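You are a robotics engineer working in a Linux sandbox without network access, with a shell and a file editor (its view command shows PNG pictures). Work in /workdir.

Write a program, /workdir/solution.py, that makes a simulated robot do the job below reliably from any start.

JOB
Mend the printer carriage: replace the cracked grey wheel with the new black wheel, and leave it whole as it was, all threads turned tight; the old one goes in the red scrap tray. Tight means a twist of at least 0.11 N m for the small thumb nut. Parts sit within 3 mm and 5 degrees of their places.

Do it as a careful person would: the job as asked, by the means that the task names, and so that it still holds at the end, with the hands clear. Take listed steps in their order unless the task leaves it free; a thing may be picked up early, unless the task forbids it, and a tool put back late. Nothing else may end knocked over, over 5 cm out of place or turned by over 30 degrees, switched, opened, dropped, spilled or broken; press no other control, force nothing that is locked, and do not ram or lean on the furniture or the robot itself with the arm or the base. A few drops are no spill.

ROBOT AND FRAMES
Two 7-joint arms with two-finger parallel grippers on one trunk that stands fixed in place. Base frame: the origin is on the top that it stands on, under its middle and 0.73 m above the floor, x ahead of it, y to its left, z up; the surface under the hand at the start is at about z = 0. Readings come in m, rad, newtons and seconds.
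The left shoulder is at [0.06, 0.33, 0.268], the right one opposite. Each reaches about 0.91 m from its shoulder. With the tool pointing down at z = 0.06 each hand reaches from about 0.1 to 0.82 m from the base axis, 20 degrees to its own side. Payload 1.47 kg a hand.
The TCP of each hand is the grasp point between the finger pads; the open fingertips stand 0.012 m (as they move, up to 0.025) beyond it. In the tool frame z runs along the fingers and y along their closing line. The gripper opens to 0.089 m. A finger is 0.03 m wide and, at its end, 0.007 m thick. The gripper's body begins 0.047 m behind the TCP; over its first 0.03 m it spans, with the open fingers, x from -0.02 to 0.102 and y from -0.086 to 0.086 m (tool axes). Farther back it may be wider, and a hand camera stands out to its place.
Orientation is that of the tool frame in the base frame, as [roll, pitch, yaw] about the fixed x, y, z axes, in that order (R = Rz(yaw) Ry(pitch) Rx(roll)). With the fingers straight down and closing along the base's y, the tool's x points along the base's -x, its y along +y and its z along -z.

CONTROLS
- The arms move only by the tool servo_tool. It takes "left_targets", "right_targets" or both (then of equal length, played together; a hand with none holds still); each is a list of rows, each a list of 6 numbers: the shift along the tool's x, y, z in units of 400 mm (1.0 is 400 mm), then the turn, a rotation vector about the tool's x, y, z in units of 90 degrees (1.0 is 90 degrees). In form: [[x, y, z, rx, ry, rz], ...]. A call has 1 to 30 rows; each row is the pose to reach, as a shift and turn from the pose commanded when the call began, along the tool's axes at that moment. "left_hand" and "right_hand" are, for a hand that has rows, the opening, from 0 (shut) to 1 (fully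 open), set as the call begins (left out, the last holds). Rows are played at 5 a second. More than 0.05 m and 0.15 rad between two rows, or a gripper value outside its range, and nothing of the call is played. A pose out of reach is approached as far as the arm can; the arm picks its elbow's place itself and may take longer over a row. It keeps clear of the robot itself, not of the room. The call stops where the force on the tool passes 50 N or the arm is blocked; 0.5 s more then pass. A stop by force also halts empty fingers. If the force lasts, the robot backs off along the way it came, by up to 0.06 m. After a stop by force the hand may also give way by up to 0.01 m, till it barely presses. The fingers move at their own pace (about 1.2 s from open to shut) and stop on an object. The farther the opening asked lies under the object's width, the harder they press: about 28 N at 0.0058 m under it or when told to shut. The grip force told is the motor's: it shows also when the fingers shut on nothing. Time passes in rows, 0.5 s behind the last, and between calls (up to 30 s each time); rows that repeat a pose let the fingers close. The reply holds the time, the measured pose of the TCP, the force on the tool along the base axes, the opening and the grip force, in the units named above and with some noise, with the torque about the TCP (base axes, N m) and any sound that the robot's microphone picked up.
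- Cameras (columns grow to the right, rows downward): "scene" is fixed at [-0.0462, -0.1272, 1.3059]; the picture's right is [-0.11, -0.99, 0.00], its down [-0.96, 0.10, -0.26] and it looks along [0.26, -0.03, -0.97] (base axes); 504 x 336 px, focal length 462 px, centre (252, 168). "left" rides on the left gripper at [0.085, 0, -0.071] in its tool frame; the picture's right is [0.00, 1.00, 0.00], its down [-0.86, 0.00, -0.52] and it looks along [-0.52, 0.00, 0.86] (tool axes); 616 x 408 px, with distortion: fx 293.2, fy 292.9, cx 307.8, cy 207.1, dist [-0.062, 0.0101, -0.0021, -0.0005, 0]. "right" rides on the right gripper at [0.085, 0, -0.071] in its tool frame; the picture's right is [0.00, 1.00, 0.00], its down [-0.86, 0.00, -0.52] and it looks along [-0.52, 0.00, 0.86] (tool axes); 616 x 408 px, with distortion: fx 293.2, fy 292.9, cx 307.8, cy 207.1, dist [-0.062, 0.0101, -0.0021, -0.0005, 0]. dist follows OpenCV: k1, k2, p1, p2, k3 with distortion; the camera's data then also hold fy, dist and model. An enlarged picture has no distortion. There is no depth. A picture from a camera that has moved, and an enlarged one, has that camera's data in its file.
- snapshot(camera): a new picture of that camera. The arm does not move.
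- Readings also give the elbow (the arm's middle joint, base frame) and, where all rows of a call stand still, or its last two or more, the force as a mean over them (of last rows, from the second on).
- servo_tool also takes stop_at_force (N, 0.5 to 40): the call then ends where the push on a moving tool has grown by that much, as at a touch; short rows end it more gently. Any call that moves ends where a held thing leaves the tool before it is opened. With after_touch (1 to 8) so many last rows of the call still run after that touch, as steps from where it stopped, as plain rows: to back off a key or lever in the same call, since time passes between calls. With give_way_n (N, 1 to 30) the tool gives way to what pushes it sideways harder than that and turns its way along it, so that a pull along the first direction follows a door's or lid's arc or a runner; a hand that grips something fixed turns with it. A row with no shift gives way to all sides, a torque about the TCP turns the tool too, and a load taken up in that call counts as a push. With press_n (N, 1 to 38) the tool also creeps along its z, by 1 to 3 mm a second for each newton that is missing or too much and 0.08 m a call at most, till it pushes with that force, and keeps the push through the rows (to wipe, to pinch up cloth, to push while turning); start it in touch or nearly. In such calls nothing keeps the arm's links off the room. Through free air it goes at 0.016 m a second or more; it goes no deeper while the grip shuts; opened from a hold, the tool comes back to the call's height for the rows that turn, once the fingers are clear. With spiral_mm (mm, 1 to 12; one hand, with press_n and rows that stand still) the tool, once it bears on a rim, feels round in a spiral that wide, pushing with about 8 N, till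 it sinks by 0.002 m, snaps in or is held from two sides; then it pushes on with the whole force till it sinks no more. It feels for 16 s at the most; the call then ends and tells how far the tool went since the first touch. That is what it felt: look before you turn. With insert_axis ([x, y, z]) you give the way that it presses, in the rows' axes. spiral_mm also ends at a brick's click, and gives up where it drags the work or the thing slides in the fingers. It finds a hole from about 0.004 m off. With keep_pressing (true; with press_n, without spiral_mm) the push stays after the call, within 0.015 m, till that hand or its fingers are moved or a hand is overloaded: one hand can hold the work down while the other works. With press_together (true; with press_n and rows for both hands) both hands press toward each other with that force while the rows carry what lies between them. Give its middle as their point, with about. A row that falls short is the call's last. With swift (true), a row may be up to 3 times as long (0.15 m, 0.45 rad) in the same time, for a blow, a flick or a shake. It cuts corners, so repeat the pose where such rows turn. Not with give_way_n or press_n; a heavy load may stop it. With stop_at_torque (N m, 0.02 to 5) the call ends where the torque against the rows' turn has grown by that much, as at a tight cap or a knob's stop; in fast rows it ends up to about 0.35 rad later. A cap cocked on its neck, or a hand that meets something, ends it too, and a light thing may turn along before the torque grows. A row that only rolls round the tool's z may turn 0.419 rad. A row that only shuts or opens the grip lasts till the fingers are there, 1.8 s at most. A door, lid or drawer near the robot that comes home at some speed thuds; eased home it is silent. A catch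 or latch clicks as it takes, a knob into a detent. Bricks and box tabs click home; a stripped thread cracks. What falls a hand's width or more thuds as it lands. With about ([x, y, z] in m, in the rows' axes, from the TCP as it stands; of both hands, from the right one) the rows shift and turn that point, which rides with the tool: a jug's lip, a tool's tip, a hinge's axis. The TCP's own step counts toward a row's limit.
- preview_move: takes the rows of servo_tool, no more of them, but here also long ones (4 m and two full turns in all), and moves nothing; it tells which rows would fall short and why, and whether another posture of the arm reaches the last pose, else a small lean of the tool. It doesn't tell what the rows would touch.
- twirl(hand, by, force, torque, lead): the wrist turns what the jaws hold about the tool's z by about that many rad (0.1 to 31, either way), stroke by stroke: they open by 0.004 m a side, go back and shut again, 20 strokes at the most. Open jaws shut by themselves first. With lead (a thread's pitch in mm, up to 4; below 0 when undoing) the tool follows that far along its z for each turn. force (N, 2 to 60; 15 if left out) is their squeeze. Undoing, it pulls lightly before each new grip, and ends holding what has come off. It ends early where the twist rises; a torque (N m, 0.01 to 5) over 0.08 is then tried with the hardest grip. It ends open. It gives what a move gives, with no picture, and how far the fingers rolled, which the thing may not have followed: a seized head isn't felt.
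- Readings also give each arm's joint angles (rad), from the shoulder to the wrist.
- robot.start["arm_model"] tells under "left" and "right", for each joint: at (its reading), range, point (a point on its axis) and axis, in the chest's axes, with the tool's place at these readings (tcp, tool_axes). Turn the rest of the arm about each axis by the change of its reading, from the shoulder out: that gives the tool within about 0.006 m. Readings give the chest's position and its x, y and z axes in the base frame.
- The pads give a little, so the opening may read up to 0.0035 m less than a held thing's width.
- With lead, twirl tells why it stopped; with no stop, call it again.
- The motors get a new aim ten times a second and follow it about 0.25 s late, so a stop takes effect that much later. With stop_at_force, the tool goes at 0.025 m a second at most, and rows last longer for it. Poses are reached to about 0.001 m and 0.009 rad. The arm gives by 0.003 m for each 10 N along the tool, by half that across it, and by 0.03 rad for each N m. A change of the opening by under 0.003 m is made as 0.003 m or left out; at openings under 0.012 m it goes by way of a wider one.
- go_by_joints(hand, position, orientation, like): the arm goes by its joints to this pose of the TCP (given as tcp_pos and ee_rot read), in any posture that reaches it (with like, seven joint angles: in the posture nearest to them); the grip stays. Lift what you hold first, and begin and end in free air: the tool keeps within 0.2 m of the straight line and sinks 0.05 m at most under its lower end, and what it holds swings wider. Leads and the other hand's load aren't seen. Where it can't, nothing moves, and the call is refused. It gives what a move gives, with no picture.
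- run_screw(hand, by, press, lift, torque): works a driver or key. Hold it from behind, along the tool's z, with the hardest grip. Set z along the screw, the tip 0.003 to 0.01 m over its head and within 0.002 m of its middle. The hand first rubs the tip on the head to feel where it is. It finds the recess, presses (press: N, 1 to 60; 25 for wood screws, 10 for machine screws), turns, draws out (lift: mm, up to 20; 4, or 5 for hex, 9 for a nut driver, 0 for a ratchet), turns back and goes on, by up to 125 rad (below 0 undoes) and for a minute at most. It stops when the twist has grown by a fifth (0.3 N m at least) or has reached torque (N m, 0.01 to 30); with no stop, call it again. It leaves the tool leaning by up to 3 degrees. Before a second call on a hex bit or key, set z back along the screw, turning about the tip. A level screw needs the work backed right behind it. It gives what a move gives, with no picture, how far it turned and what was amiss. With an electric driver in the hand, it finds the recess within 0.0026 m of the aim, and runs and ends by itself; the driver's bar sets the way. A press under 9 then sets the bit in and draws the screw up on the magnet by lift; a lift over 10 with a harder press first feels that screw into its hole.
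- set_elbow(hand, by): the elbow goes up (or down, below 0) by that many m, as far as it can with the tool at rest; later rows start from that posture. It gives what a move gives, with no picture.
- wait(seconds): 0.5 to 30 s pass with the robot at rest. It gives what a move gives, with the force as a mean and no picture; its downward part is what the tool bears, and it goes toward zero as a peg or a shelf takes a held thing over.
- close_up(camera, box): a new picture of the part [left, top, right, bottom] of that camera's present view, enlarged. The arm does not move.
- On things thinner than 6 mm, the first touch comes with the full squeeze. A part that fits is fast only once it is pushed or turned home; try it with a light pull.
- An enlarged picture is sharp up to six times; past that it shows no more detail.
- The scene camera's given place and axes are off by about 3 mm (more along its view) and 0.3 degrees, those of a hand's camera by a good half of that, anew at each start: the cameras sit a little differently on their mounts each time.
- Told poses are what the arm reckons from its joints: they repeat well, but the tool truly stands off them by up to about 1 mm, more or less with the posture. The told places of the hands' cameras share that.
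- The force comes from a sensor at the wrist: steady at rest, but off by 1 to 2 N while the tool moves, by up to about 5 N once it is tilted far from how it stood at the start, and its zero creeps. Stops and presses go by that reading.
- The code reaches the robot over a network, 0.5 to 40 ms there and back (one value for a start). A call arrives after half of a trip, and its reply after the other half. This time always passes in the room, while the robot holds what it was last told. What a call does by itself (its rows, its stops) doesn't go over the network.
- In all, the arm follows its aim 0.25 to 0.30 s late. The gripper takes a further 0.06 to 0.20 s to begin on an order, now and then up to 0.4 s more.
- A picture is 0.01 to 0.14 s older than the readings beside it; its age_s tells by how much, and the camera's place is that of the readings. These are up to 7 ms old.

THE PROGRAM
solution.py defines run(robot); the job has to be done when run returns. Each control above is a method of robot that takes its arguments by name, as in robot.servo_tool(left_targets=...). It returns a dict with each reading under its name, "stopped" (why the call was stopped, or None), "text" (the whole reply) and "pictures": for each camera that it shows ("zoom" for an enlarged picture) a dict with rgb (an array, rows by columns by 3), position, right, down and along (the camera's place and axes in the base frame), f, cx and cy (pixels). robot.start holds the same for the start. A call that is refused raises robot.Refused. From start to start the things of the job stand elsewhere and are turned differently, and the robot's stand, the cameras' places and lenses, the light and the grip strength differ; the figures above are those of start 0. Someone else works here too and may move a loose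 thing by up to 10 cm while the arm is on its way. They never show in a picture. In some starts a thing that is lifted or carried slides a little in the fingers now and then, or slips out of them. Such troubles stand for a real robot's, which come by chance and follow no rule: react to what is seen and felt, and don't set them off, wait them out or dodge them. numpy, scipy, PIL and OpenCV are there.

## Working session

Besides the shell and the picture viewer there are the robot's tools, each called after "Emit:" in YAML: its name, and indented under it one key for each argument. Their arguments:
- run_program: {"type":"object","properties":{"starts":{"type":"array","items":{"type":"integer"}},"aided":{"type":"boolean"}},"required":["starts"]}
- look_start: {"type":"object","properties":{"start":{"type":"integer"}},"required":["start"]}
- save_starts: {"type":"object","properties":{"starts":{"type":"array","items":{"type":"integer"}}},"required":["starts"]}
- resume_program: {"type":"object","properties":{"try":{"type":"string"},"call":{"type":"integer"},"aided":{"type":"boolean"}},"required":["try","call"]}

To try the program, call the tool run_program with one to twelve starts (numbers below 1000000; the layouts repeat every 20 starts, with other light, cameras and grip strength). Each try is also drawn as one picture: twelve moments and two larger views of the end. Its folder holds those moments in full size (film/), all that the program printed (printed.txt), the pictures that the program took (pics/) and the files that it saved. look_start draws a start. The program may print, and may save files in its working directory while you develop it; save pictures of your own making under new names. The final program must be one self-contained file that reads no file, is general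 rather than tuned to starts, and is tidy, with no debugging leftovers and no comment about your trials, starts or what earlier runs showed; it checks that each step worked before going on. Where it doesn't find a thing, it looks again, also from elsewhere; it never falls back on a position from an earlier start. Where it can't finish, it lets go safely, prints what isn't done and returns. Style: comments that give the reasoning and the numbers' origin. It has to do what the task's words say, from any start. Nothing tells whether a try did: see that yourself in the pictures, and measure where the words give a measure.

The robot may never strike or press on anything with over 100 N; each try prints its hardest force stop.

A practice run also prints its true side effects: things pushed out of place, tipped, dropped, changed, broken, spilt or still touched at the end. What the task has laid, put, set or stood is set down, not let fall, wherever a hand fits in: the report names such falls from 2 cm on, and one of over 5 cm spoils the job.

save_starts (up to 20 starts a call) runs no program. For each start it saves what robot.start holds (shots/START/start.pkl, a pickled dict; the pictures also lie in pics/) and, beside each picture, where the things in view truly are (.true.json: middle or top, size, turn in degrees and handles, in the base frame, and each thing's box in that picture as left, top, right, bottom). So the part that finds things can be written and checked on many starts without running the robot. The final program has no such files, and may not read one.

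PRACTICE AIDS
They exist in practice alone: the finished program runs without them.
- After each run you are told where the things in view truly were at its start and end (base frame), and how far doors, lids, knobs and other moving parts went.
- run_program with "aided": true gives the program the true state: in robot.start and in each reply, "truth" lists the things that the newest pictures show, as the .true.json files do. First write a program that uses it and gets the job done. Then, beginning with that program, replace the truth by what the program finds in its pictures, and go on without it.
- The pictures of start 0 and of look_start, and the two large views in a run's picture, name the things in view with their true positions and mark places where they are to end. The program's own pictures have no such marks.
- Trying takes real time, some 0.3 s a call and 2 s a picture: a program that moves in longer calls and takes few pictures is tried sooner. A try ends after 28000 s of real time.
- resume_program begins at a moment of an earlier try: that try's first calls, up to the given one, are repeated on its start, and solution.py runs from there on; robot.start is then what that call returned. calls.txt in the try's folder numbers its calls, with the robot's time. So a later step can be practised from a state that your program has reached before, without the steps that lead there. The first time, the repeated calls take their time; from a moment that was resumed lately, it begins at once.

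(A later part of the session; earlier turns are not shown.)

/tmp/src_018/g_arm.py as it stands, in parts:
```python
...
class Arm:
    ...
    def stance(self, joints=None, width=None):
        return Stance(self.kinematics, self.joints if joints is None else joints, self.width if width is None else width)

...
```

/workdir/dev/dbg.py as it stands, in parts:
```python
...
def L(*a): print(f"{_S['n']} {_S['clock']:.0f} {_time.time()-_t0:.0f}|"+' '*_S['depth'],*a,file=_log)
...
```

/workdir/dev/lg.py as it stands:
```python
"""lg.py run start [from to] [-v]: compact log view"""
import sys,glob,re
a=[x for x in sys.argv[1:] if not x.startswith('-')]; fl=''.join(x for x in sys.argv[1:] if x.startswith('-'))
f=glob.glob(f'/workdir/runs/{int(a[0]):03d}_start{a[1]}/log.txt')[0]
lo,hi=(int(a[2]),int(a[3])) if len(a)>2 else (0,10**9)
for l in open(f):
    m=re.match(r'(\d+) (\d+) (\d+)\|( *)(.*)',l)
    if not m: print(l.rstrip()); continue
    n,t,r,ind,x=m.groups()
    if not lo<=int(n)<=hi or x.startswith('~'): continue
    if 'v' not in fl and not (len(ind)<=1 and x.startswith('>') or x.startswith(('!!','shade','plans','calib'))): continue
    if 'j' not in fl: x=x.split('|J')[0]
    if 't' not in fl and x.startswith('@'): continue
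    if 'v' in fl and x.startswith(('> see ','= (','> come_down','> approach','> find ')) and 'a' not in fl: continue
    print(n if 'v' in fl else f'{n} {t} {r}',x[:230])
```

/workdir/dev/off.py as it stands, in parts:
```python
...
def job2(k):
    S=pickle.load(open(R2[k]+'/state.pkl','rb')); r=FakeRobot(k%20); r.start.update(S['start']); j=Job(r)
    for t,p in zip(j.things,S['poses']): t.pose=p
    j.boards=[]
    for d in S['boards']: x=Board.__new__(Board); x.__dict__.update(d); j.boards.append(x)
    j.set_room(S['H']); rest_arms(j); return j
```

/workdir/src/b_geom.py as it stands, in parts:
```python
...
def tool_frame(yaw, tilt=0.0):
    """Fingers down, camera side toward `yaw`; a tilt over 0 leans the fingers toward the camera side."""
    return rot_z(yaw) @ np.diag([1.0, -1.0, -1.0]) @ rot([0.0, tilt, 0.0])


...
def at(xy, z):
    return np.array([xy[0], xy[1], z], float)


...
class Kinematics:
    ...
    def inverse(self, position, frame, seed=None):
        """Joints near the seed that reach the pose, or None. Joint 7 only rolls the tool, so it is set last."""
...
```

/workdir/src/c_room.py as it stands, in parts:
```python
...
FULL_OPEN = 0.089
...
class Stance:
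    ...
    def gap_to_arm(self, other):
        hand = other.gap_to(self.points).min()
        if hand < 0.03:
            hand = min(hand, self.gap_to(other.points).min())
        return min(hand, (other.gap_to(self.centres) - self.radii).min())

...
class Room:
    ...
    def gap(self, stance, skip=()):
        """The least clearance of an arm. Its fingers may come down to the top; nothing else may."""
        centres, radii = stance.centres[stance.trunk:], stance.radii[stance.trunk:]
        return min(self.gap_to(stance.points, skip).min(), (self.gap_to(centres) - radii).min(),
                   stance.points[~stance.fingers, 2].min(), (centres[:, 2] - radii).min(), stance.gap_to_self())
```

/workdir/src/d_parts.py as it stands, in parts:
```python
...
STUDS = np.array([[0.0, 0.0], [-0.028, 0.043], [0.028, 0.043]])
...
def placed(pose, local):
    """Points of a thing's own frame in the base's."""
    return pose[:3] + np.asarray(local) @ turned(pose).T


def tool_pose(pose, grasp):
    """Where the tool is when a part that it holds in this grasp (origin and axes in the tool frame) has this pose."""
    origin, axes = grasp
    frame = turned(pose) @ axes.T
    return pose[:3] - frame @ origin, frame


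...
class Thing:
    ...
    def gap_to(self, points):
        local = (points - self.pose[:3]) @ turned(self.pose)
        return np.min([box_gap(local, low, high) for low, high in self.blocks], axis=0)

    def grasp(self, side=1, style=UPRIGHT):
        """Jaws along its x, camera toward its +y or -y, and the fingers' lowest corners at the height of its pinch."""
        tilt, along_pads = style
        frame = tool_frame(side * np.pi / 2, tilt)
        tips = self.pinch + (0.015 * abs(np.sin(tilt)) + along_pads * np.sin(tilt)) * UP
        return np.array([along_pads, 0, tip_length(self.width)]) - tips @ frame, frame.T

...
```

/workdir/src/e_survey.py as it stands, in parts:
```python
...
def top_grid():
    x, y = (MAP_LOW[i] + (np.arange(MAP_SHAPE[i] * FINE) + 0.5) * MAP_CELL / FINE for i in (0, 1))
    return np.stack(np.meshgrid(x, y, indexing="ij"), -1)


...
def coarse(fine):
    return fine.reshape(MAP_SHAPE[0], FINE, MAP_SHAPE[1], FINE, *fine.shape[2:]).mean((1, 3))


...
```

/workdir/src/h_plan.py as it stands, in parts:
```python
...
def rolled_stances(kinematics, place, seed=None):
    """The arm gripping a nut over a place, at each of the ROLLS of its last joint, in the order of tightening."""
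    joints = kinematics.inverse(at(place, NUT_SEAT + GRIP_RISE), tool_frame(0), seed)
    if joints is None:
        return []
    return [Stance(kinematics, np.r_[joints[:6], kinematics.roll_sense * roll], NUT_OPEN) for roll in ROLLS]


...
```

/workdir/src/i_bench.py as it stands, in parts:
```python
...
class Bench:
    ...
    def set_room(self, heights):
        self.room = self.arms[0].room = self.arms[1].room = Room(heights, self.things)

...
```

Emit:
run_program:
  starts: [30,34,36,24]
  aided: true

```text
start 30: the program ran to its end; ended at 122 s after 92 calls; force stops 0; side effects: none; picture: runs/020_start30/film.png
truly, at the start (base frame, m): print head middle [0.205, -0.25, 0.044], turned -171.0 degrees; black wheel middle [0.153, 0.046, 0.005], turned 164.0 degrees; black wheel middle [0.182, -0.286, 0.059], turned -171.0 degrees; back plate middle [0.206, -0.261, 0.07], turned -171.0 degrees; small thumb nut middle [0.203, -0.24, 0.084], turned -171.0 degrees; small thumb nut middle [0.237, -0.278, 0.084], turned -171.0 degrees; small thumb nut middle [0.182, -0.286, 0.084], turned -171.0 degrees; cracked grey wheel middle [0.203, -0.24, 0.059], turned -171.0 degrees; red scrap tray top [0.237, -0.093, 0.004], turned -67.0 degrees; leaflet middle [0.512, -0.258, 0.133], turned -102.0 degrees; red scrap tray middle [0.237, -0.093, 0.012], turned -67.0 degrees; brown flat box left lid wing middle [0.456, -0.648, 0.002], turned to 0.0 degrees (shut 90.0, open 0.0); brown flat box left back ear middle [0.345, -0.638, 0.002], turned to 0.0 degrees (shut 90.0, open 0.0); resin bishop middle [0.395, 0.22, 0.028], turned -180.0 degrees; brown flat box left side middle [0.233, -0.638, 0.002], turned to 0.0 degrees (shut 90.0,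 open 0.0); brown flat box lid middle [0.453, -0.75, 0.002], turned to 0.0 degrees (shut 90.0, open 0.0)
truly, at the end (base frame, m): print head middle [0.205, -0.25, 0.044], turned -171.0 degrees; black wheel middle [0.153, 0.046, 0.005], turned 164.0 degrees; black wheel middle [0.237, -0.278, 0.059], turned -171.0 degrees; black wheel middle [0.182, -0.286, 0.059], turned -171.0 degrees; back plate middle [0.206, -0.261, 0.07], turned -171.0 degrees; small thumb nut middle [0.203, -0.24, 0.084], turned -171.0 degrees; small thumb nut middle [0.237, -0.278, 0.084], turned -171.0 degrees; small thumb nut middle [0.182, -0.286, 0.084], turned -171.0 degrees; cracked grey wheel middle [0.203, -0.24, 0.059], turned -171.0 degrees; red scrap tray top [0.237, -0.093, 0.004], turned -67.0 degrees; leaflet middle [0.539, 0.48, 0.133], turned -90.0 degrees; mold base middle [0.32, 0.48, 0.049], turned -90.0 degrees; top frame middle [0.18, 0.48, 0.016], turned -90.0 degrees; corner post middle [0.255, 0.31, 0.035], turned 0.0 degrees; brown flat box left back ear middle [0.345, -0.638, 0.002], turned to 0.0 degrees (shut 90.0, open 0.0); resin rook middle [0.375, 0.295, 0.025], turned -180.0 degrees
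truly, parts that move: brown flat box left lid wing turns from 90 (shut) to 0 (open) degrees: 0 at the start, 0 to 0 on the way, 0 at the end; brown flat box left back ear turns from 90 (shut) to 0 (open) degrees: 0 at the start, 0 to 0 on the way, 0 at the end; brown flat box left side turns from 90 (shut) to 0 (open) degrees: 0 at the start, 0 to 0 on the way, 0 at the end; brown flat box lid turns from 90 (shut) to 0 (open) degrees: 0 at the start, 0 to 0 on the way, 0 at the end; brown flat box back wall turns from 90 (shut) to 0 (open) degrees: -0 at the start, -0 to -0 on the way, -0 at the end; brown flat box lid flap turns from 90 (shut) to 0 (open) degrees: 0 at the start, 0 to 0 on the way, 0 at the end; brown flat box left front ear turns from 90 (shut) to 0 (open) degrees: -0 at the start, -0 to -0 on the way, -0 at the end
Mishap: the left hand can't get at the carriage.
Mishap: the left hand can't get at the carriage.
Mishap: the left hand can't get at the carriage.
Mishap: the left hand can't get at the carriage.
Not done: break the nuts loose; take off the thumb nut 1; take off the thumb nut 2; take off the thumb nut 3; take off the back plate; tell the cracked wheel from the others; scrap the cracked wheel; put on the black wheel; put on the back plate; put on the thumb nut 1; put on the thumb nut 2; put on the thumb nut 3; turn the nuts tight; put the carriage back in its place; see that the cracked wheel is in the tray.
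calls 92 clock 122.1 real 156

start 34: the program ran to its end; ended at 1290 s after 697 calls; force stops 0; side effects: none; picture: runs/020_start34/film.png
truly, at the start (base frame, m): print head middle [0.135, -0.117, 0.044], turned -90.0 degrees; black wheel middle [0.331, -0.233, 0.005], turned 70.0 degrees; black wheel middle [0.167, -0.089, 0.059], turned -90.0 degrees; back plate middle [0.146, -0.117, 0.07], turned -90.0 degrees; small thumb nut middle [0.124, -0.117, 0.084], turned -90.0 degrees; small thumb nut middle [0.167, -0.089, 0.084], turned -90.0 degrees; small thumb nut middle [0.167, -0.145, 0.084], turned -90.0 degrees; cracked grey wheel middle [0.124, -0.117, 0.059], turned -90.0 degrees; red scrap tray top [0.369, -0.141, 0.004], turned -97.0 degrees; leaflet middle [0.559, -0.252, 0.133], turned -94.0 degrees; red scrap tray middle [0.369, -0.141, 0.012], turned -97.0 degrees; resin bishop middle [0.445, 0.17, 0.028], turned 180.0 degrees; resin pawn middle [0.37, 0.17, 0.022], turned 180.0 degrees; brown flat box left back ear middle [0.395, -0.688, 0.002], turned to 0.0 degrees (shut 90.0, open 0.0); brown flat box left side middle [0.283, -0.688, 0.002], turned to 0.0 degrees (shut 90.0, open 0.0); resin rook middle [0.425, 0.245, 0.025], turned 180.0 degrees
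truly, at the end (base frame, m): print head middle [0.136, -0.119, 0.044], turned -90.0 degrees; black wheel middle [0.126, -0.119, 0.059], turned 71.0 degrees; black wheel middle [0.168, -0.092, 0.059], turned -91.0 degrees; black wheel middle [0.169, -0.147, 0.059], turned -89.0 degrees; back plate middle [0.147, -0.119, 0.07], turned -89.0 degrees; small thumb nut middle [0.125, -0.119, 0.084], turned -35.0 degrees; small thumb nut middle [0.168, -0.091, 0.084], turned 151.0 degrees; small thumb nut middle [0.168, -0.147, 0.084], turned 86.0 degrees; cracked grey wheel middle [0.369, -0.142, 0.009], turned -77.0 degrees; red scrap tray top [0.369, -0.141, 0.004], turned -97.0 degrees; mold base middle [0.37, 0.43, 0.049], turned -90.0 degrees; top frame middle [0.23, 0.43, 0.016], turned -90.0 degrees; leaflet middle [0.589, 0.43, 0.133], turned -90.0 degrees; corner post middle [0.305, 0.26, 0.035], turned 0.0 degrees; corner post middle [0.24, 0.26, 0.035], turned 90.0 degrees; brown flat box left side middle [0.283, -0.688, 0.002], turned to 0.0 degrees (shut 90.0, open 0.0)
truly, parts that move: brown flat box left back ear turns from 90 (shut) to 0 (open) degrees: 0 at the start, 0 to 0 on the way, 0 at the end; brown flat box left side turns from 90 (shut) to 0 (open) degrees: 0 at the start, 0 to 0 on the way, 0 at the end; brown flat box left lid wing turns from 90 (shut) to 0 (open) degrees: 0 at the start, 0 to 0 on the way, 0 at the end; brown flat box left front ear turns from 90 (shut) to 0 (open) degrees: -0 at the start, -0 to -0 on the way, -0 at the end
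Mishap: the fingers didn't shut on the thumb nut 1.
The new wheel is on, the nuts are tight, and the old wheel is in the tray.
calls 697 clock 1290.1 real 3836

start 36: the program ran to its end; ended at 1239 s after 639 calls; force stops 0; side effects: pc head is still touched; picture: runs/020_start36/film.png
truly, at the start (base frame, m): print head middle [0.214, 0.15, 0.044], turned -136.0 degrees; black wheel middle [0.339, -0.004, 0.005], turned -169.0 degrees; black wheel middle [0.256, 0.146, 0.059], turned -136.0 degrees; back plate middle [0.221, 0.142, 0.07], turned -136.0 degrees; small thumb nut middle [0.206, 0.158, 0.084], turned -136.0 degrees; small thumb nut middle [0.256, 0.146, 0.084], turned -136.0 degrees; small thumb nut middle [0.216, 0.107, 0.084], turned -136.0 degrees; red scrap tray top [0.193, -0.048, 0.004], turned 132.0 degrees; leaflet middle [0.501, 0.094, 0.133], turned -92.0 degrees; resin rook middle [0.375, 0.495, 0.025], turned -180.0 degrees; corner post middle [0.255, 0.445, 0.035], turned -90.0 degrees; resin bishop middle [0.395, 0.42, 0.028], turned -180.0 degrees; resin pawn middle [0.32, 0.42, 0.022], turned -180.0 degrees; corner post middle [0.255, 0.51, 0.035], turned 0.0 degrees; leaflet middle [0.539, 0.68, 0.133], turned -90.0 degrees; mold base middle [0.32, 0.68, 0.049], turned -90.0 degrees
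truly, at the end (base frame, m): print head middle [0.319, 0.504, 0.316], turned 90.0 degrees; black wheel middle [0.308, 0.493, 0.305], turned 148.0 degrees; black wheel middle [0.351, 0.474, 0.326], turned 89.0 degrees; black wheel middle [0.351, 0.511, 0.284], turned 86.0 degrees; back plate middle [0.33, 0.485, 0.297], turned 90.0 degrees; small thumb nut middle [0.308, 0.475, 0.289], turned 45.0 degrees; small thumb nut middle [0.351, 0.456, 0.31], turned -37.0 degrees; small thumb nut middle [0.351, 0.493, 0.269], turned -27.0 degrees; cracked grey wheel middle [0.195, -0.046, 0.009], turned -137.0 degrees; red scrap tray top [0.193, -0.048, 0.004], turned 132.0 degrees; red scrap tray middle [0.193, -0.048, 0.012], turned 132.0 degrees; leaflet middle [0.501, 0.094, 0.133], turned -92.0 degrees; corner post middle [0.255, 0.51, 0.035], turned 0.0 degrees; corner post middle [0.255, 0.445, 0.035], turned -90.0 degrees; resin rook middle [0.375, 0.495, 0.025], turned -180.0 degrees; resin pawn middle [0.32, 0.42, 0.022], turned -180.0 degrees
truly, parts that move: brown flat box left lid wing turns from 90 (shut) to 0 (open) degrees: 0 at the start, 0 to 0 on the way, 0 at the end; brown flat box lid turns from 90 (shut) to 0 (open) degrees: 0 at the start, 0 to 0 on the way, 0 at the end; brown flat box left back ear turns from 90 (shut) to 0 (open) degrees: 0 at the start, 0 to 0 on the way, 0 at the end; brown flat box back wall turns from 90 (shut) to 0 (open) degrees: -0 at the start, -0 to -0 on the way, -0 at the end; brown flat box left side turns from 90 (shut) to 0 (open) degrees: 0 at the start, 0 to 0 on the way, 0 at the end
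Mishap: the robot refused a move: it found no way there; nothing moved.
Mishap: the robot refused a move: it found no way there; nothing moved.
Mishap: the robot refused a move: it found no way there; nothing moved.
Mishap: the robot refused a move: it found no way there; nothing moved.
Not done: turn the nuts tight; put the carriage back in its place; see that the cracked wheel is in the tray.
While clearing away: the robot refused a move: it found no way there; nothing moved.
While clearing away: the robot refused a move: it found no way there; nothing moved.
While clearing away: the robot refused a move: it found no way there; nothing moved.
calls 639 clock 1238.7 real 3078

start 24: the program ran to its end; ended at 779 s after 462 calls; force stops 0; side effects: none; picture: runs/020_start24/film.png
truly, at the start (base frame, m): print head middle [0.25, -0.293, 0.044], turned -17.0 degrees; black wheel middle [0.293, 0.001, 0.005], turned 81.0 degrees; black wheel middle [0.232, -0.254, 0.059], turned -17.0 degrees; black wheel middle [0.286, -0.271, 0.059], turned -17.0 degrees; back plate middle [0.253, -0.283, 0.07], turned -17.0 degrees; small thumb nut middle [0.247, -0.304, 0.084], turned -17.0 degrees; small thumb nut middle [0.232, -0.254, 0.084], turned -17.0 degrees; small thumb nut middle [0.286, -0.271, 0.084], turned -17.0 degrees; cracked grey wheel middle [0.247, -0.304, 0.059], turned -17.0 degrees; red scrap tray top [0.405, -0.102, 0.004], turned -127.0 degrees; brown flat box left back ear middle [0.395, -0.588, 0.002], turned to 0.0 degrees (shut 90.0, open 0.0); leaflet middle [0.59, -0.139, 0.133], turned -90.0 degrees; brown flat box left side middle [0.283, -0.588, 0.002], turned to 0.0 degrees (shut 90.0, open 0.0); brown flat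 box left lid wing middle [0.506, -0.598, 0.002], turned to 0.0 degrees (shut 90.0, open 0.0); red scrap tray middle [0.405, -0.102, 0.012], turned -127.0 degrees; brown flat box back wall middle [0.396, -0.7, 0.002], turned to -0.0 degrees (shut 90.0, open 0.0)
truly, at the end (base frame, m): print head middle [0.279, -0.257, 0.044], turned 28.0 degrees; black wheel middle [0.284, -0.266, 0.059], turned 66.0 degrees; black wheel middle [0.24, -0.241, 0.059], turned 28.0 degrees; black wheel middle [0.289, -0.216, 0.059], turned 28.0 degrees; back plate middle [0.274, -0.248, 0.07], turned 28.0 degrees; small thumb nut middle [0.339, -0.261, 0.007], turned 111.0 degrees; small thumb nut middle [0.164, -0.096, 0.007], turned -135.0 degrees; small thumb nut middle [0.32, -0.16, 0.007], turned -156.0 degrees; cracked grey wheel middle [0.404, -0.101, 0.009], turned 40.0 degrees; red scrap tray top [0.405, -0.102, 0.004], turned -127.0 degrees; corner post middle [0.305, 0.36, 0.035], turned 0.0 degrees; mold base middle [0.37, 0.53, 0.049], turned -90.0 degrees; top frame middle [0.23, 0.53, 0.016], turned -90.0 degrees; corner post middle [0.24, 0.36, 0.035], turned 90.0 degrees; brown flat box left side middle [0.283, -0.588, 0.002], turned to 0.0 degrees (shut 90.0, open 0.0); leaflet middle [0.589, 0.53, 0.133], turned -90.0 degrees
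truly, parts that move: brown flat box left back ear turns from 90 (shut) to 0 (open) degrees: 0 at the start, 0 to 0 on the way, 0 at the end; brown flat box left side turns from 90 (shut) to 0 (open) degrees: 0 at the start, 0 to 0 on the way, 0 at the end; brown flat box left lid wing turns from 90 (shut) to 0 (open) degrees: 0 at the start, 0 to 0 on the way, 0 at the end; brown flat box back wall turns from 90 (shut) to 0 (open) degrees: -0 at the start, -0 to -0 on the way, -0 at the end; brown flat box left front ear turns from 90 (shut) to 0 (open) degrees: -0 at the start, -0 to -0 on the way, -0 at the end
Mishap: the thumb nut 2 slipped out of the fingers.
Mishap: there is nothing to bear the back plate.
Mishap: the back plate slipped out of the fingers.
Mishap: the left hand can't get at the thumb nut 1.
Mishap: the left hand can't get at the thumb nut 1.
Mishap: the left hand can't get at the thumb nut 1.
Mishap: the left hand can't get at the thumb nut 1.
Not done: put on the thumb nut 1; put on the thumb nut 2; put on the thumb nut 3; turn the nuts tight; put the carriage back in its place; see that the cracked wheel is in the tray.
calls 462 clock 778.8 real 1714
```

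```bash
cd /workdir; python dev/lg.py 20 36 | cut -c1-150 | tail -24; echo; python dev/lg.py 20 24 | cut -c1-150; echo;  python dev/lg.py 20 34 | cut -c1-130
```

```text
377 675 1484 > put_on  back plate
407 718 1526 > put_on  thumb nut 1
464 841 1867 > put_on  thumb nut 2
511 950 2146 > put_on  thumb nut 3
558 1048 2372 > tighten 
560 1050 2375 plans [0.26  0.143 0.    0.    0.    2.842] []
560 1050 2378 plans [0.269 0.138 0.    0.    0.    2.342] [('l', 3, 42, 7), ('l', 3, 42, 7), ('l', 3, 42, 7), ('l', 3, 42, 7), ('l', 3, 42, 7)]
560 1050 2380 plans [0.249 0.144 0.    0.    0.    3.342] [('r', 2, 48, 5), ('l', 2, 48, 4)]
560 1050 2381 plans [0.26  0.093 0.    0.    0.    2.842] []
560 1050 2383 plans [0.31  0.143 0.    0.    0.    2.842] []
560 1050 2385 plans [0.21  0.143 0.    0.    0.    2.842] [('r', 0, 42, 10), ('l', 0, 42, 10), ('l', 0, 42, 10), ('r', 0, 42, 10), ('l', 0, 42, 10)]
577 1086 2432 plans [0.209 0.144 0.    0.    0.    2.842] [('r', 0, 42, 10), ('l', 0, 42, 10), ('l', 0, 42, 10), ('r', 0, 42, 10), ('l', 0, 42, 10)]
631 1226 3010 !! the robot refused a move: it found no way there; nothing moved
631 1226 3010 > let_go 
632 1226 3016 !! the robot refused a move: it found no way there; nothing moved
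632 1226 3016 > let_go 
633 1226 3021 !! the robot refused a move: it found no way there; nothing moved
633 1226 3021 > let_go 
634 1226 3026 !! the robot refused a move: it found no way there; nothing moved
634 1226 3026 > let_go 
635 1226 3032 !! the robot refused a move: it found no way there; nothing moved
635 1226 3032 > let_go 
636 1226 3039 !! the robot refused a move: it found no way there; nothing moved
637 1226 3043 !! the robot refused a move: it found no way there; nothing moved

0 0 0 > find_all 
48 49 62 > loosen 
51 54 67 plans [ 0.248 -0.303  0.     0.     0.     5.988] []
51 54 69 plans [ 0.259 -0.303  0.     0.     0.     6.488] []
51 54 74 plans [ 0.248 -0.253  0.     0.     0.     5.988] [('l', 2, 42, 10), ('l', 2, 42, 10), ('r', 0, 42, 10), ('r', 0, 42, 10), ('r', 0, 42, 10), 
75 94 107 calib [ 1.13  1.43 -0.57 -1.79  0.62  0.67] [ 0.2478 -0.3027 -0.0002  0.006  -0.0018  5.9899]
93 123 159 plans [ 0.25  -0.255 -0.     0.     0.    -0.263] [('l', 2, 42, 10), ('l', 2, 42, 10), ('r', 3, 42, 7), ('r', 3, 42, 7)]
149 219 675 > take_off  thumb nut 1
188 317 932 > take_off  thumb nut 2
220 397 1143 !! the thumb nut 2 slipped out of the fingers
220 397 1143 > let_go 
220 397 1143 > take_off  thumb nut 2
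233 411 1156 > take_off  thumb nut 3
271 507 1407 > take_off  back plate
303 558 1476 !! there is nothing to bear the back plate
303 558 1476 > let_go 
305 560 1478 > take_off  back plate
312 579 1505 > pick_out_old 
316 582 1509 shade 1.16
316 582 1509 shade 0.15
316 582 1509 shade 0.1
316 582 1509 > scrap 
342 619 1546 > put_on  black wheel
371 657 1582 > put_on  back plate
380 672 1593 !! the back plate slipped out of the fingers
380 672 1593 > let_go 
383 675 1594 > put_on  back plate
426 732 1655 > put_on  thumb nut 1
426 732 1659 !! the left hand can't get at the thumb nut 1
426 732 1659 > let_go 
426 732 1659 > put_on  thumb nut 1
426 732 1664 !! the left hand can't get at the thumb nut 1
426 732 1664 > let_go 
426 732 1664 > survey 
461 766 1699 > put_on  thumb nut 1
462 779 1709 !! the left hand can't get at the thumb nut 1
462 779 1709 > let_go 
462 779 1709 > put_on  thumb nut 1
462 779 1714 !! the left hand can't get at the thumb nut 1
462 779 1714 > let_go 
462 779 1714 > let_go 

0 0 0 > find_all 
48 53 69 > loosen 
51 57 75 plans [ 0.125 -0.118  0.     0.     0.     4.708] []
51 57 78 plans [ 0.128 -0.107  0.     0.     0.     4.208] [('l', 3, 42, 7), ('l', 3, 42, 7), ('l', 3, 42, 7), ('l', 3, 42, 7), ('
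51 57 82 plans [ 0.128 -0.128  0.     0.     0.     5.208] [('l', 3, 42, 7)]
51 57 85 plans [ 0.175 -0.118  0.     0.     0.     4.708] [('r', 0, 42, 10), ('r', 0, 42, 10), ('r', 0, 42, 10), ('r', 0, 42, 10)
69 93 112 calib [ 0.85  0.39 -0.75  0.54 -2.67 -3.94] [ 0.1248 -0.1182 -0.0001 -0.0003 -0.0027  4.7113]
86 116 156 plans [ 0.175 -0.119 -0.     0.     0.    -1.57 ] [('r', 0, 42, 10), ('r', 0, 42, 10), ('r', 0, 42, 10), ('r', 0, 42, 1
152 232 757 > take_off  thumb nut 1
193 329 1008 > take_off  thumb nut 2
233 426 1234 > take_off  thumb nut 3
274 521 1487 > take_off  back plate
297 554 1525 > pick_out_old 
301 558 1529 shade 0.67
301 558 1529 shade 0.15
301 558 1529 shade 0.13
301 558 1529 > scrap 
327 593 1566 > put_on  black wheel
358 632 1605 > put_on  back plate
389 674 1653 > put_on  thumb nut 1
397 686 1662 !! the fingers didn't shut on the thumb nut 1
397 686 1662 > let_go 
400 689 1664 > put_on  thumb nut 1
477 820 1953 > put_on  thumb nut 2
525 923 2182 > put_on  thumb nut 3
574 1030 2463 > tighten 
576 1032 2467 plans [ 0.184 -0.115 -0.     0.     0.     4.119] [('r', 0, 42, 5), ('r', 0, 42, 5), ('r', 0, 42, 5), ('l', 3, 42, 4
649 1220 3730 > go_home 
674 1255 3764 calib [-0.03  0.88  0.56 -1.08 -1.36  2.22] [ 0.1831 -0.1147 -0.     -0.0052 -0.0067  4.1152]
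692 1282 3829 > scrap 
695 1286 3832 > let_go 
695 1286 3832 > let_go 
```

View /workdir/runs/020_start36/film.png

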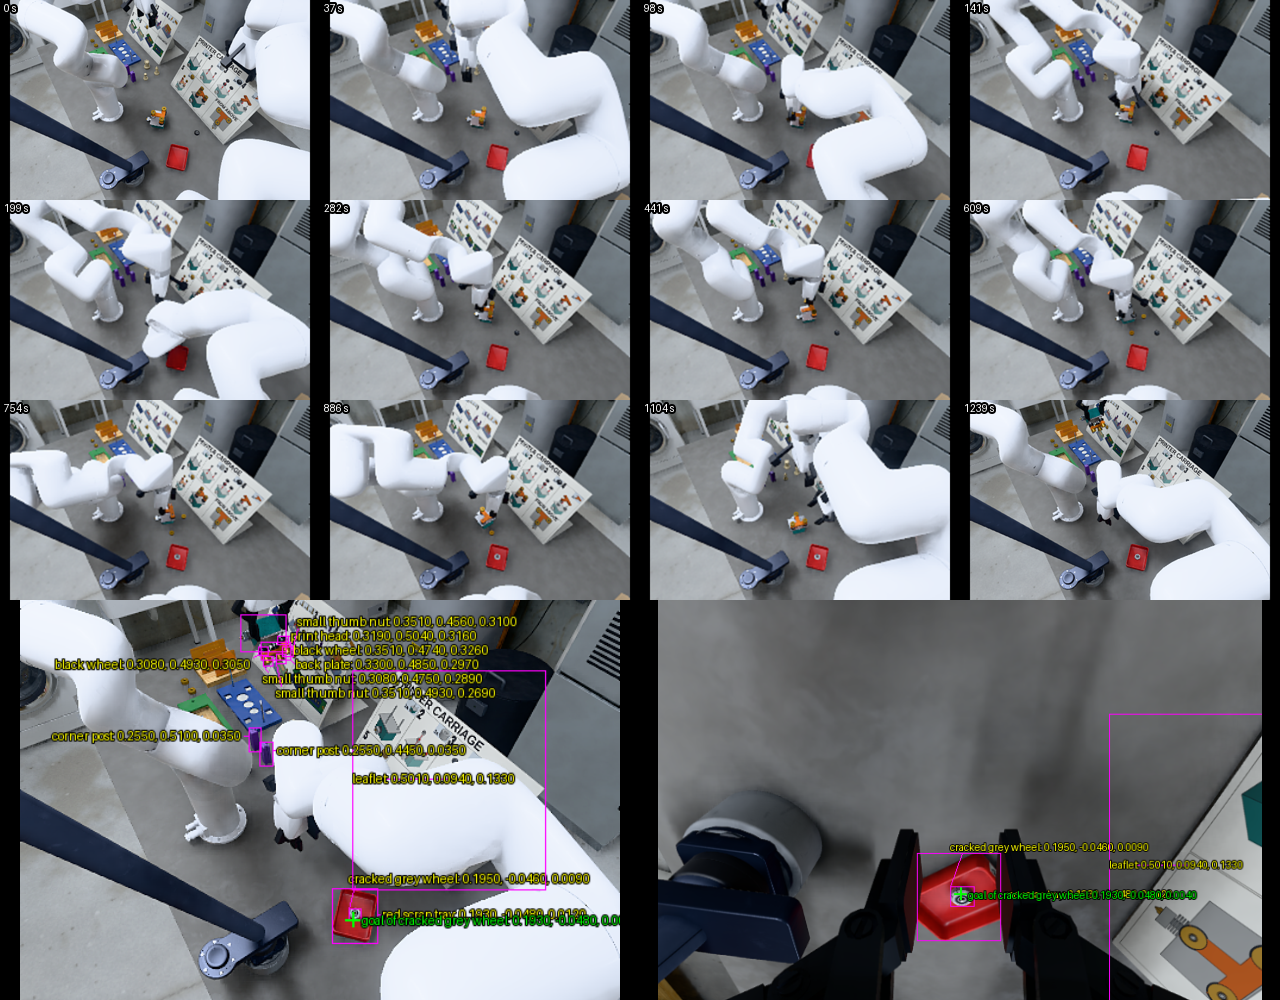

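```bash
cd /workdir; python dev/lg.py 20 36 622 639 -v -j | cut -c1-210; sed -n '631,640p' runs/020_start36/calls.txt | cut -c1-330; echo; python dev/lg.py 20 30 44 56 -v | cut -c1-150
```

```text
622 # se r hand=0.36 n=4 P 172.3,108.9,104.4 109 F -0.6,0.3,0.0 T -0.05 w 0.0327  |J 0.90,0.13,0.42,2.28,-0.08,0.73,-0.53
623 # tw r by=0.5 force=15 torque=0.165 lead=0.8 P 171.6,108.5,104.3 81 F -0.8,0.1,0.1 T -0.04 w 0.0327 fingers rolled: 0.506 strokes: 1 |J 0.94,0.13,0.39,2.28,-0.08,0.74,-0.04
624 # se r hand=0.36 n=4 P 172.1,109.5,104.2 110 F -0.7,0.3,0.1 T -0.04 w 0.0327  |J 0.89,0.14,0.43,2.28,-0.09,0.74,-0.53
625 # tw r by=0.5 force=15 torque=0.165 lead=0.8 P 171.2,109.4,104.1 81 F -0.6,0.3,0.1 T -0.03 w 0.0327 fingers rolled: 0.506 strokes: 1 |J 0.93,0.14,0.40,2.28,-0.08,0.74,-0.04
626 # se r hand=0.36 n=4 P 171.8,108.3,104.6 110 F -0.4,0.3,0.1 T -0.03 w 0.0327  |J 0.88,0.14,0.45,2.28,-0.09,0.74,-0.53
627 # tw r by=0.5 force=15 torque=0.165 lead=0.8 P 171.5,108.2,104.5 98 F -0.6,0.2,0.1 T -0.05 w 0.0337 fingers rolled: 0.017 strokes: 2 stopped: the twist at the wrist rose to the torque asked for |J 0.89,0.14
627 > let_go 
628 # se r hand=0.382 n=1 P 171.5,108.2,104.5 98 F -0.5,0.3,0.1 T -0.05 w 0.0337  |J 0.89,0.14,0.43,2.28,-0.08,0.74,-0.33
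629 # se r n=1 P 171.2,108.0,123.8 98 F -0.3,0.1,0.1 T -0.04 w 0.0337  |J 0.89,0.10,0.44,2.26,-0.06,0.80,-0.35
630 # se r n=1 P 170.6,108.0,145.1 98 F -0.5,0.1,0.1 T -0.04 w 0.0337  |J 0.88,0.05,0.45,2.24,-0.03,0.86,-0.37
631 !! the robot refused a move: it found no way there; nothing moved
631 > let_go 
632 !! the robot refused a move: it found no way there; nothing moved
632 > let_go 
633 !! the robot refused a move: it found no way there; nothing moved
633 > let_go 
634 !! the robot refused a move: it found no way there; nothing moved
634 > let_go 
635 !! the robot refused a move: it found no way there; nothing moved
635 > let_go 
636 !! the robot refused a move: it found no way there; nothing moved
637 !! the robot refused a move: it found no way there; nothing moved
638 # go l  P 299.0,91.7,370.5 -17 F -0.4,-0.5,-4.4 T -0.05 w 0.0627  |J -0.48,0.54,1.43,1.51,0.04,2.19,0.82
639 # go l  P 330.1,490.3,359.5 90 F -0.7,-0.1,-4.5 T 0.0 w 0.0627  |J -0.53,-0.55,-0.00,2.16,0.00,1.53,1.03
631 1236.1 s go_by_joints
632 1238.7 s go_by_joints

45 > try_places  black wheel <16>
46 # se r hand=1.0 n=5 P 151.8,42.4,200.4 -15 F 0.2,0.5,-0.3 T 0.01 w 0.0888  
47 fit 151.9,45.1,0.0 0.0 d 0.9,2.1,0.0,0.0,0.0,0.0 s 1.00
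48 > loosen 
48 > hold 
49 # se r hand=0.998 n=9 P 191.7,-237.6,199.3 -60 F 0.0,0.6,-0.3 T 0.0 w 0.0888  
50 # se r hand=0.998 n=1 P 192.3,-236.7,170.0 -60 F 0.3,0.3,-0.2 T 0.01 w 0.0888  
51 fit 203.3,-241.0,0.0 189.1 d 0.1,0.2,0.0,0.0,0.0,-1.9 s 0.85
51 plans [ 0.203 -0.241  0.     0.     0.     3.301] []
51 > make_room 
51 plans [ 0.253 -0.241  0.     0.     0.     3.301] []
51 plans [ 0.253 -0.291  0.     0.     0.     3.301] []
51 plans [ 0.264 -0.242  0.     0.     0.     2.801] []
51 plans [ 0.243 -0.245  0.     0.     0.     3.801] []
51 plans [ 0.303 -0.241  0.     0.     0.     3.301] []
51 plans [ 0.264 -0.292  0.     0.     0.     2.801] []
51 plans [ 0.243 -0.295  0.     0.     0.     3.801] []
51 plans [ 0.303 -0.191  0.     0.     0.     3.301] []
51 plans [ 0.303 -0.291  0.     0.     0.     3.301] [('r', 1, 42, 8), ('r', 1, 42, 8)]
51 > shift  left 1 <9>
52 # go r  P 330.4,-200.1,410.6 -90 F -0.4,0.3,-0.2 T 0.0 w 0.0888  
53 # go r  P 329.6,-490.0,360.3 -90 F 0.2,0.2,-0.4 T 0.01 w 0.0888  
53 > calibrate 
53 !! the left hand can't get at the carriage
53 > let_go 
53 > loosen 
53 > hold 
53 !! the left hand can't get at the carriage
53 > let_go 
53 > survey 
54 # se l n=2 P 398.9,490.2,360.3 90 F 0.2,0.1,-0.2 T 0.0 w 0.0888  
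56 # se l n=2 P 399.8,426.5,360.1 90 F 0.4,0.1,-0.1 T 0.01 w 0.0888  
```

```bash
cd /workdir; python dev/lg.py 20 24 212 233 -v -t | cut -c1-200 | sed -E 's/wh [0-9,/-]+ //g; s/ tr .*//' ; echo; python dev/lg.py 20 24 284 312 -v -t | sed -E 's/wh [0-9,/-]+ //g; s/ tr .*//' | cut -c1-190
```

```text
212 # se l n=1 P 232.7,-206.6,110.9 89 F 0.2,-0.1,-0.8 T 0.0 w 0.0216  
213 # se l n=3 P 232.8,-206.6,111.2 89 F 0.2,-0.1,-0.8 T 0.0 w 0.0216  
213 > grab  thumb nut 2 [ 0.2328 -0.2066  0.0832  0.      0.      0.    ]
214 # se l hand=0.18 n=1 P 232.8,-206.6,111.2 89 F 0.2,-0.1,-0.7 T 0.0 w 0.0216  
214 > draw_off  -0.5800
215 # se l n=2 P 232.8,-206.5,115.1 89 F 0.0,-0.1,-0.7 T 0.01 w 0.0216  
216 # se l n=3 P 232.7,-206.5,115.0 89 F 0.1,-0.1,-0.8 T 0.01 w 0.0216  
217 # se l n=2 P 232.6,-206.1,121.5 89 F 0.1,0.0,-1.0 T 0.0 w 0.0216  
218 # se l n=3 P 232.6,-206.2,121.4 89 F 0.2,0.1,-1.0 T 0.0 w 0.0216  
219 # se l n=1 P 232.0,-206.9,144.6 89 F 0.1,0.0,-1.2 T 0.0 w 0.0216  
219 > park 
220 # se l n=3 P 299.9,-160.2,145.8 74 F -0.1,0.4,-0.3 T 0.01 w 0.016 heard: thud stopped in row 3 (left hand): the held thing left the tool; the commanded pose is now the measured one 
220 !! the thumb nut 2 slipped out of the fingers
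220 > let_go 
220 > take_off  thumb nut 2
220 > lift_off  thumb nut 2
221 # se l hand=0.18 n=1 P 300.0,-159.6,169.9 74 F 0.3,-0.1,-0.8 T 0.01 w 0.016  
222 # se l hand=0.18 n=4 P 240.7,-260.4,169.7 60 F 0.0,0.3,-0.6 T 0.0 w 0.016  
223 @ clos l he 254,-243,44/-10 pl 257,-233,70/-10 nu 339,-261,7/111 nu 164,-96,7/-135 nu 287,-216,84/48 GW 253,-254,59/-10
223 fit 253.7,-253.5,-0.2 -9.9 d 2.8,1.0,-0.0,0.0,0.0,42.9 s 0.82
223 fit 253.8,-253.5,-0.2 -9.9 d 2.8,1.0,-0.0,0.0,0.0,42.9 s 0.66
224 # se l hand=1.0 n=4 P 240.4,-259.8,299.7 60 F -0.4,-0.1,-1.2 T 0.0 w 0.0888  
225 # se l hand=1.0 n=4 P 299.7,-159.7,299.3 60 F -0.1,0.1,-0.5 T 0.0 w 0.0888  
226 @ snap l he 254,-243,44/-10 pl 257,-233,70/-10 nu 339,-261,7/111 nu 164,-96,7/-135 nu 287,-216,84/48 GW 253,-254,59/-10
227 # se l hand=1.0 n=9 P 300.0,-160.9,300.2 -0 F 0.1,0.0,-0.8 T 0.0 w 0.0888  
228 @ snap l he 254,-243,44/-10 pl 257,-233,70/-10 nu 339,-261,7/111 nu 164,-96,7/-135 nu 287,-216,84/48 GW 253,-254,59/-10
229 # se l hand=1.0 n=9 P 299.6,-160.4,300.4 -60 F -0.1,0.1,-0.6 T 0.0 w 0.0888  
230 @ snap l he 254,-243,44/-10 pl 257,-233,70/-10 nu 339,-261,7/111 nu 164,-96,7/-135 nu 287,-216,84/48 GW 253,-254,59/-10
230 > try_places  thumb nut 2 <3>
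231 # se l hand=1.0 n=5 P 168.5,-97.0,300.6 -75 F 0.4,0.0,-0.4 T 0.01 w 0.0888  
232 # se l hand=1.0 n=3 P 169.4,-96.4,200.0 -75 F 0.1,0.2,-0.3 T 0.01 w 0.0888  
233 @ clos l he 254,-243,44/-10 pl 257,-233,70/-10 nu 339,-261,7/111 nu 164,-96,7/-135 nu 287,-216,84/48 GW 253,-254,59/-10
233 fit 164.7,-95.4,0.0 0.0 d -4.3,1.6,0.0,0.0,0.0,0.0 s 1.00
233 > take_off  thumb nut 3
233 > lift_off  thumb nut 3
233 > unscrew  thumb nut 3

284 @ clos l he 278,-257,44/27 pl 273,-247,70/27 nu 339,-261,7/111 nu 164,-96,7/-135 nu 320,-160,7/-156 GW 283,-267,59/27
284 fit 283.9,-265.9,-0.2 27.0 d -1.1,1.1,-0.0,0.0,0.0,52.4 s 0.87
285 # se l hand=0.326 n=2 P 260.1,-220.2,199.9 -63 F 0.3,0.3,-0.6 T 0.0 w 0.0288  
286 # se l hand=0.326 n=1 P 260.6,-219.1,169.8 -63 F -0.1,0.0,-1.1 T 0.0 w 0.0288  
287 @ clos l he 278,-257,44/27 pl 273,-247,70/27 nu 339,-261,7/111 nu 164,-96,7/-135 nu 320,-160,7/-156 GW 283,-267,59/27
287 fit 284.0,-266.3,-0.2 27.0 d 0.1,-0.4,-0.0,0.0,0.0,-0.4 s 0.82
288 # se l n=2 P 276.8,-252.0,169.9 -63 F 0.1,0.2,-0.5 T 0.0 w 0.0288  
289 # se l n=1 P 276.6,-251.1,136.7 -63 F -0.1,0.4,-1.0 T 0.0 w 0.0288  
290 # se l force=8 n=2 P 276.4,-252.0,95.8 -63 F 0.3,0.0,-0.7 T 0.0 w 0.0288  
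291 # se l force=8 n=1 P 276.6,-252.1,91.7 -63 F 0.2,0.2,-0.6 T 0.0 w 0.0288  
292 # se l n=3 P 276.6,-252.2,92.0 -63 F 0.2,0.3,-0.7 T 0.0 w 0.0288  
292 > grab  back plate [ 0.284  -0.2663  0.0638  0.      0.      0.4708]
293 # se l hand=0.124 n=1 P 276.6,-252.2,92.1 -63 F 0.2,0.3,-0.6 T 0.0 w 0.0172  
293 > draw_off  -0.7000
294 # se l n=2 P 276.8,-252.4,96.2 -63 F -0.6,0.1,-0.7 T -0.01 w 0.0172  
295 # se l n=3 P 276.9,-252.3,96.0 -63 F -0.8,-0.2,-0.6 T 0.0 w 0.0172  
296 # se l n=7 P 277.1,-251.7,122.1 -63 F 0.2,0.1,-1.0 T 0.0 w 0.0168  
297 # se l n=3 P 277.0,-251.8,122.1 -63 F 0.2,0.1,-1.0 T 0.0 w 0.0168  
298 # se l n=1 P 277.0,-251.9,143.9 -63 F -0.1,0.0,-0.5 T 0.0 w 0.0168  
298 > park 
299 # se l n=8 P 202.9,-4.2,144.9 -60 F -0.1,0.2,-0.8 T 0.0 w 0.0168  
300 # se l force=8 n=3 P 203.2,-5.3,63.5 -60 F -0.1,-0.1,-0.7 T 0.0 w 0.0168  
300 > set_down  [ 0.2112 -0.019   0.0352  0.0027 -0.0007  0.5218] 0.0000
300 > see_in_hand 
301 @ clos l he 279,-257,44/27 pl 200,-1,40/30/t3 nu 339,-261,7/111 nu 164,-96,7/-135 nu 320,-160,7/-156 GW 284,-266,59/27
301 fit 211.7,-18.1,35.4 29.6 d 0.6,0.8,0.1,-9.8,-9.0,-5.6 s 0.53
301 fit 211.1,-17.7,32.2 29.4 d -0.1,1.3,0.0,-2.1,-5.5,-9.1 s 0.42
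301 fit 209.0,-14.5,29.4 29.4 d -2.1,4.5,0.1,-1.5,-4.2,-8.7 s 0.57
301 fit 210.4,-15.5,37.7 30.1 d -0.9,3.7,0.0,-7.9,-0.3,4.5 s 0.39
301 fit 212.7,-20.0,34.9 29.9 d 1.4,-0.7,0.3,2.0,-1.1,1.0 s 0.38
301 fit 211.3,-18.2,31.5 29.8 d -0.0,1.0,-0.1,-3.6,-7.3,-1.5 s 0.37
301 fit 209.2,-14.4,32.7 29.4 d -1.7,4.0,-0.1,-11.4,-8.4,-9.2 s 0.33
301 fit 213.7,-22.5,29.9 29.9 d 2.8,-4.1,0.1,9.6,5.7,0.2 s 0.32
301 fit 210.8,-18.0,26.8 30.0 d -0.1,0.4,-0.0,-12.4,-7.1,1.1 s 0.30
301 fit 214.5,-23.5,40.0 29.4 d 3.2,-4.3,-0.1,-5.4,-17.7,-7.7 s 0.32
301 fit 214.2,-22.8,37.0 29.9 d 2.9,-3.6,-0.1,-1.7,2.4,1.5 s 0.39
301 fit 213.1,-21.0,34.3 30.1 d 1.8,-1.9,0.2,-6.7,3.9,5.1 s 0.37
301 fit 210.0,-16.1,30.7 30.0 d -0.4,1.5,0.0,0.8,2.1,0.8 s 0.29
301 fit 208.8,-14.5,27.7 29.6 d -1.6,3.1,0.0,-0.9,5.2,-6.8 s 0.27
301 fit 212.5,-21.1,24.6 29.9 d 2.1,-3.6,-0.0,-5.3,-3.1,-0.4 s 0.28
301 = True
302 # se l force=6 n=1 P 206.2,-9.6,38.3 -60 F -0.3,0.1,-0.8 T 0.0 w 0.0168  
303 # se l force=4.0 n=8 P 205.8,-10.4,31.0 -60 F -0.3,0.1,2.0 T 0.0 w 0.0168  
303 !! there is nothing to bear the back plate
303 > let_go 
304 # se l n=1 P 205.6,-9.8,49.2 -60 F 0.1,0.0,-0.3 T 0.0 w 0.0168  
305 # se l n=4 P 205.4,-9.2,145.4 -60 F 0.1,0.1,-0.6 T -0.01 w 0.0168  
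305 > take_off  back plate
305 > lift_off  back plate
305 > park 
306 # se l n=1 P 205.4,-9.5,144.9 -59 F 0.1,0.3,-0.5 T -0.01 w 0.0168  
307 # se l force=8 n=3 P 205.5,-9.9,69.4 -59 F 0.5,0.0,-0.6 T -0.01 w 0.0168  
307 > set_down  [ 0.2113 -0.0192  0.0353 -0.0031 -0.0014  0.5211] 0.0000
307 > see_in_hand 
308 @ clos l he 279,-257,44/27 pl 202,-5,46/31/t3 nu 339,-261,7/111 nu 164,-96,7/-135 nu 320,-160,7/-156 GW 284,-266,59/27
308 fit 210.9,-19.3,35.6 29.7 d -0.4,-0.1,0.3,1.9,-4.9,-3.4 s 0.54
308 fit 209.4,-17.0,32.4 30.1 d -1.9,2.2,0.1,22.1,12.7,4.3 s 0.48
308 fit 208.4,-15.6,29.4 30.4 d -2.9,3.6,0.1,1.0,3.6,8.8 s 0.29
308 fit 212.9,-23.0,37.6 30.0 d 1.5,-3.5,-0.1,0.1,-5.4,2.2 s 0.39
308 fit 211.6,-21.0,34.8 30.2 d 0.2,-1.5,0.0,14.9,3.9,5.7 s 0.30
308 fit 210.4,-19.4,31.8 30.3 d -1.0,0.0,0.1,6.2,4.0,7.5 s 0.21
308 fit 208.7,-15.6,33.2 29.6 d -2.3,3.1,0.3,0.1,-1.9,-3.9 s 0.39
308 fit 210.7,-19.5,29.9 29.5 d -0.3,-0.9,-0.0,-0.5,-8.3,-5.5 s 0.37
308 fit 208.6,-16.5,27.0 29.5 d -2.4,2.1,0.1,5.1,-5.8,-6.9 s 0.27
308 fit 213.8,-24.0,40.6 30.7 d 2.4,-4.7,0.4,-3.7,6.6,13.5 s 0.42
308 fit 211.4,-20.8,37.1 30.4 d 0.0,-1.5,-0.0,-0.8,5.0,8.2 s 0.21
308 fit 212.1,-23.6,34.2 29.9 d 0.7,-4.3,0.0,2.0,-6.7,-0.3 s 0.19
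308 fit 209.9,-17.5,30.7 29.7 d -0.6,0.4,0.0,1.7,1.7,-1.7 s 0.23
308 fit 212.3,-22.2,27.8 29.4 d 1.9,-4.4,0.1,-4.5,-10.2,-7.9 s 0.30
308 fit 210.0,-19.8,24.7 29.9 d -0.4,-2.0,0.0,16.7,2.6,1.8 s 0.21
308 = True
309 # se l force=6 n=2 P 206.3,-9.7,37.7 -59 F 0.2,0.2,-0.6 T 0.0 w 0.0168  
310 # se l force=4.0 n=8 P 206.2,-10.4,30.9 -59 F 0.0,0.1,0.1 T 0.0 w 0.0168 stopped in row 8 (left hand): the force on the tool changed by as much as was asked; the commanded pose now lies 
311 # se l hand=0.326 n=1 P 206.2,-10.4,30.8 -59 F 0.2,0.1,-0.3 T 0.0 w 0.0292  
312 # se l n=2 P 206.9,-9.5,71.1 -59 F 0.1,0.0,-0.6 T -0.01 w 0.0292  
312 > pick_out_old 
```

```bash
cd /workdir; cat > dev/t11.py <<'EOF'
exec(open('/workdir/dev/off.py').read())
j=job2(30); C=j.carriage; L,R=j.arms; print(R.kinematics.limits.round(2).tolist())
g=coarse(top_grid()); H=j.room.heights.copy(); H[(C.gap_to(np.dstack([g,np.full(H.shape,.005)]))<0.043)&(H==0.08)]=0; j.set_room(H)
for z in (0.03,0.056,0.105,0.17):
    print(z,[(d,None if q is None else q[[1,3,5]].round(2).tolist()) for d in (0.14,0.16,0.18,0.2,0.22) for q in [R.kinematics.inverse(at(R.kinematics.foot+[d,0],z),tool_frame(0))]])
for side in (1,-1):
    p,F=tool_pose(C.pose,C.grasp(side))
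    for z in (p[2],0.1,0.145,0.17,0.2,0.26):
        q=L.kinematics.inverse(at(p,z),F)
        if q is None: print(side,z,None); continue
        s=L.stance(q,FULL_OPEN); print(side,round(z,3),'room',round(j.room.gap(s,[C]),3),'arm',round(s.gap_to_arm(R.stance()),3),q)
for i,xy in enumerate(STUDS):
    P=placed(C.pose,at(xy,0))
    for a in j.arms:
        S=rolled_stances(a.kinematics,P); print(i,P,a.name,[int(1000*min(j.room.gap(s,[C]),s.gap_to_arm(a.other.stance()))) for s in S[::3]])
EOF
python dev/t11.py; ls runs/020_start24/pics | grep -E '^(30[0-9]|39|40|41)' | grep png | tr '\n' ' '; ls runs/020_start24/*.pkl | tr '\n' ' '
```

```text
[[-3.05, 3.05], [-2.02, 2.06], [-3.05, 3.05], [-0.05, 3.16], [-3.05, 3.05], [-1.66, 3.11], [-3.05, 3.05]]
0.03 [(0.14, None), (0.16, None), (0.18, None), (0.2, None), (0.22, None)]
0.056 [(0.14, None), (0.16, None), (0.18, None), (0.2, None), (0.22, None)]
0.105 [(0.14, None), (0.16, None), (0.18, None), (0.2, None), (0.22, [-0.77, 3.05, 0.87])]
0.17 [(0.14, [-1.43, 3.06, 1.51]), (0.16, [-1.29, 3.03, 1.4]), (0.18, [-1.15, 3.0, 1.3]), (0.2, [-1.03, 2.96, 1.21]), (0.22, [-0.91, 2.91, 1.14])]
1 0.055 room 0.085 arm 0.009 [ 1.326  0.622  0.     1.687 -0.     0.832 -0.083]
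1 0.1 room 0.106 arm 0.004 [ 1.326  0.551  0.     1.663 -0.     0.928 -0.083]
1 0.145 room 0.138 arm -0.008 [ 1.326  0.494  0.     1.616 -0.     1.031 -0.083]
1 0.17 room 0.144 arm -0.024 [ 1.326  0.469  0.     1.581 -0.     1.092 -0.083]
1 0.2 room 0.148 arm -0.027 [ 1.326  0.445  0.     1.53  -0.     1.167 -0.083]
1 0.26 room 0.151 arm -0.017 [ 1.326  0.421  0.     1.392 -0.     1.328 -0.083]
-1 0.055 room 0.085 arm 0.009 [ 1.326  0.622  0.     1.687 -0.     0.832  3.058]
-1 0.1 room 0.106 arm 0.004 [ 1.326  0.551  0.     1.663 -0.     0.928  3.058]
-1 0.145 room 0.138 arm -0.008 [ 1.326  0.494  0.     1.616 -0.     1.031  3.058]
-1 0.17 room 0.144 arm -0.024 [ 1.326  0.469  0.     1.581 -0.     1.092  3.058]
-1 0.2 room 0.148 arm -0.027 [ 1.326  0.445  0.     1.53  -0.     1.167  3.058]
-1 0.26 room 0.151 arm -0.017 [ 1.326  0.421  0.     1.392 -0.     1.328  3.058]
0 [ 0.203 -0.241  0.   ] left [-3, -2, 15, 15, 3, -6, 4, -1, -4, 0, -6, 6, -6]
0 [ 0.203 -0.241  0.   ] right []
1 [ 0.238 -0.279  0.   ] left [21, 21, 21, 21, 21, 21, 21, 21, 21, 21, 18, 16, 21]
1 [ 0.238 -0.279  0.   ] right []
2 [ 0.183 -0.288  0.   ] left [-22, -27, -23, -22, -22, -22, -29, -22, -25, -25, -26, -22, -22]
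2 [ 0.183 -0.288  0.   ] right []
309_zoom.png 392_zoom.png 401_zoom.png 406_zoom.png 417_zoom.png 419_zoom.png runs/020_start24/ck0.pkl runs/020_start24/ck149.pkl runs/020_start24/ck188.pkl runs/020_start24/ck233.pkl runs/020_start24/ck271.pkl runs/020_start24/ck312.pkl runs/020_start24/ck316.pkl runs/020_start24/ck342.pkl runs/020_start24/ck371.pkl runs/020_start24/ck426.pkl runs/020_start24/ck48.pkl 
```

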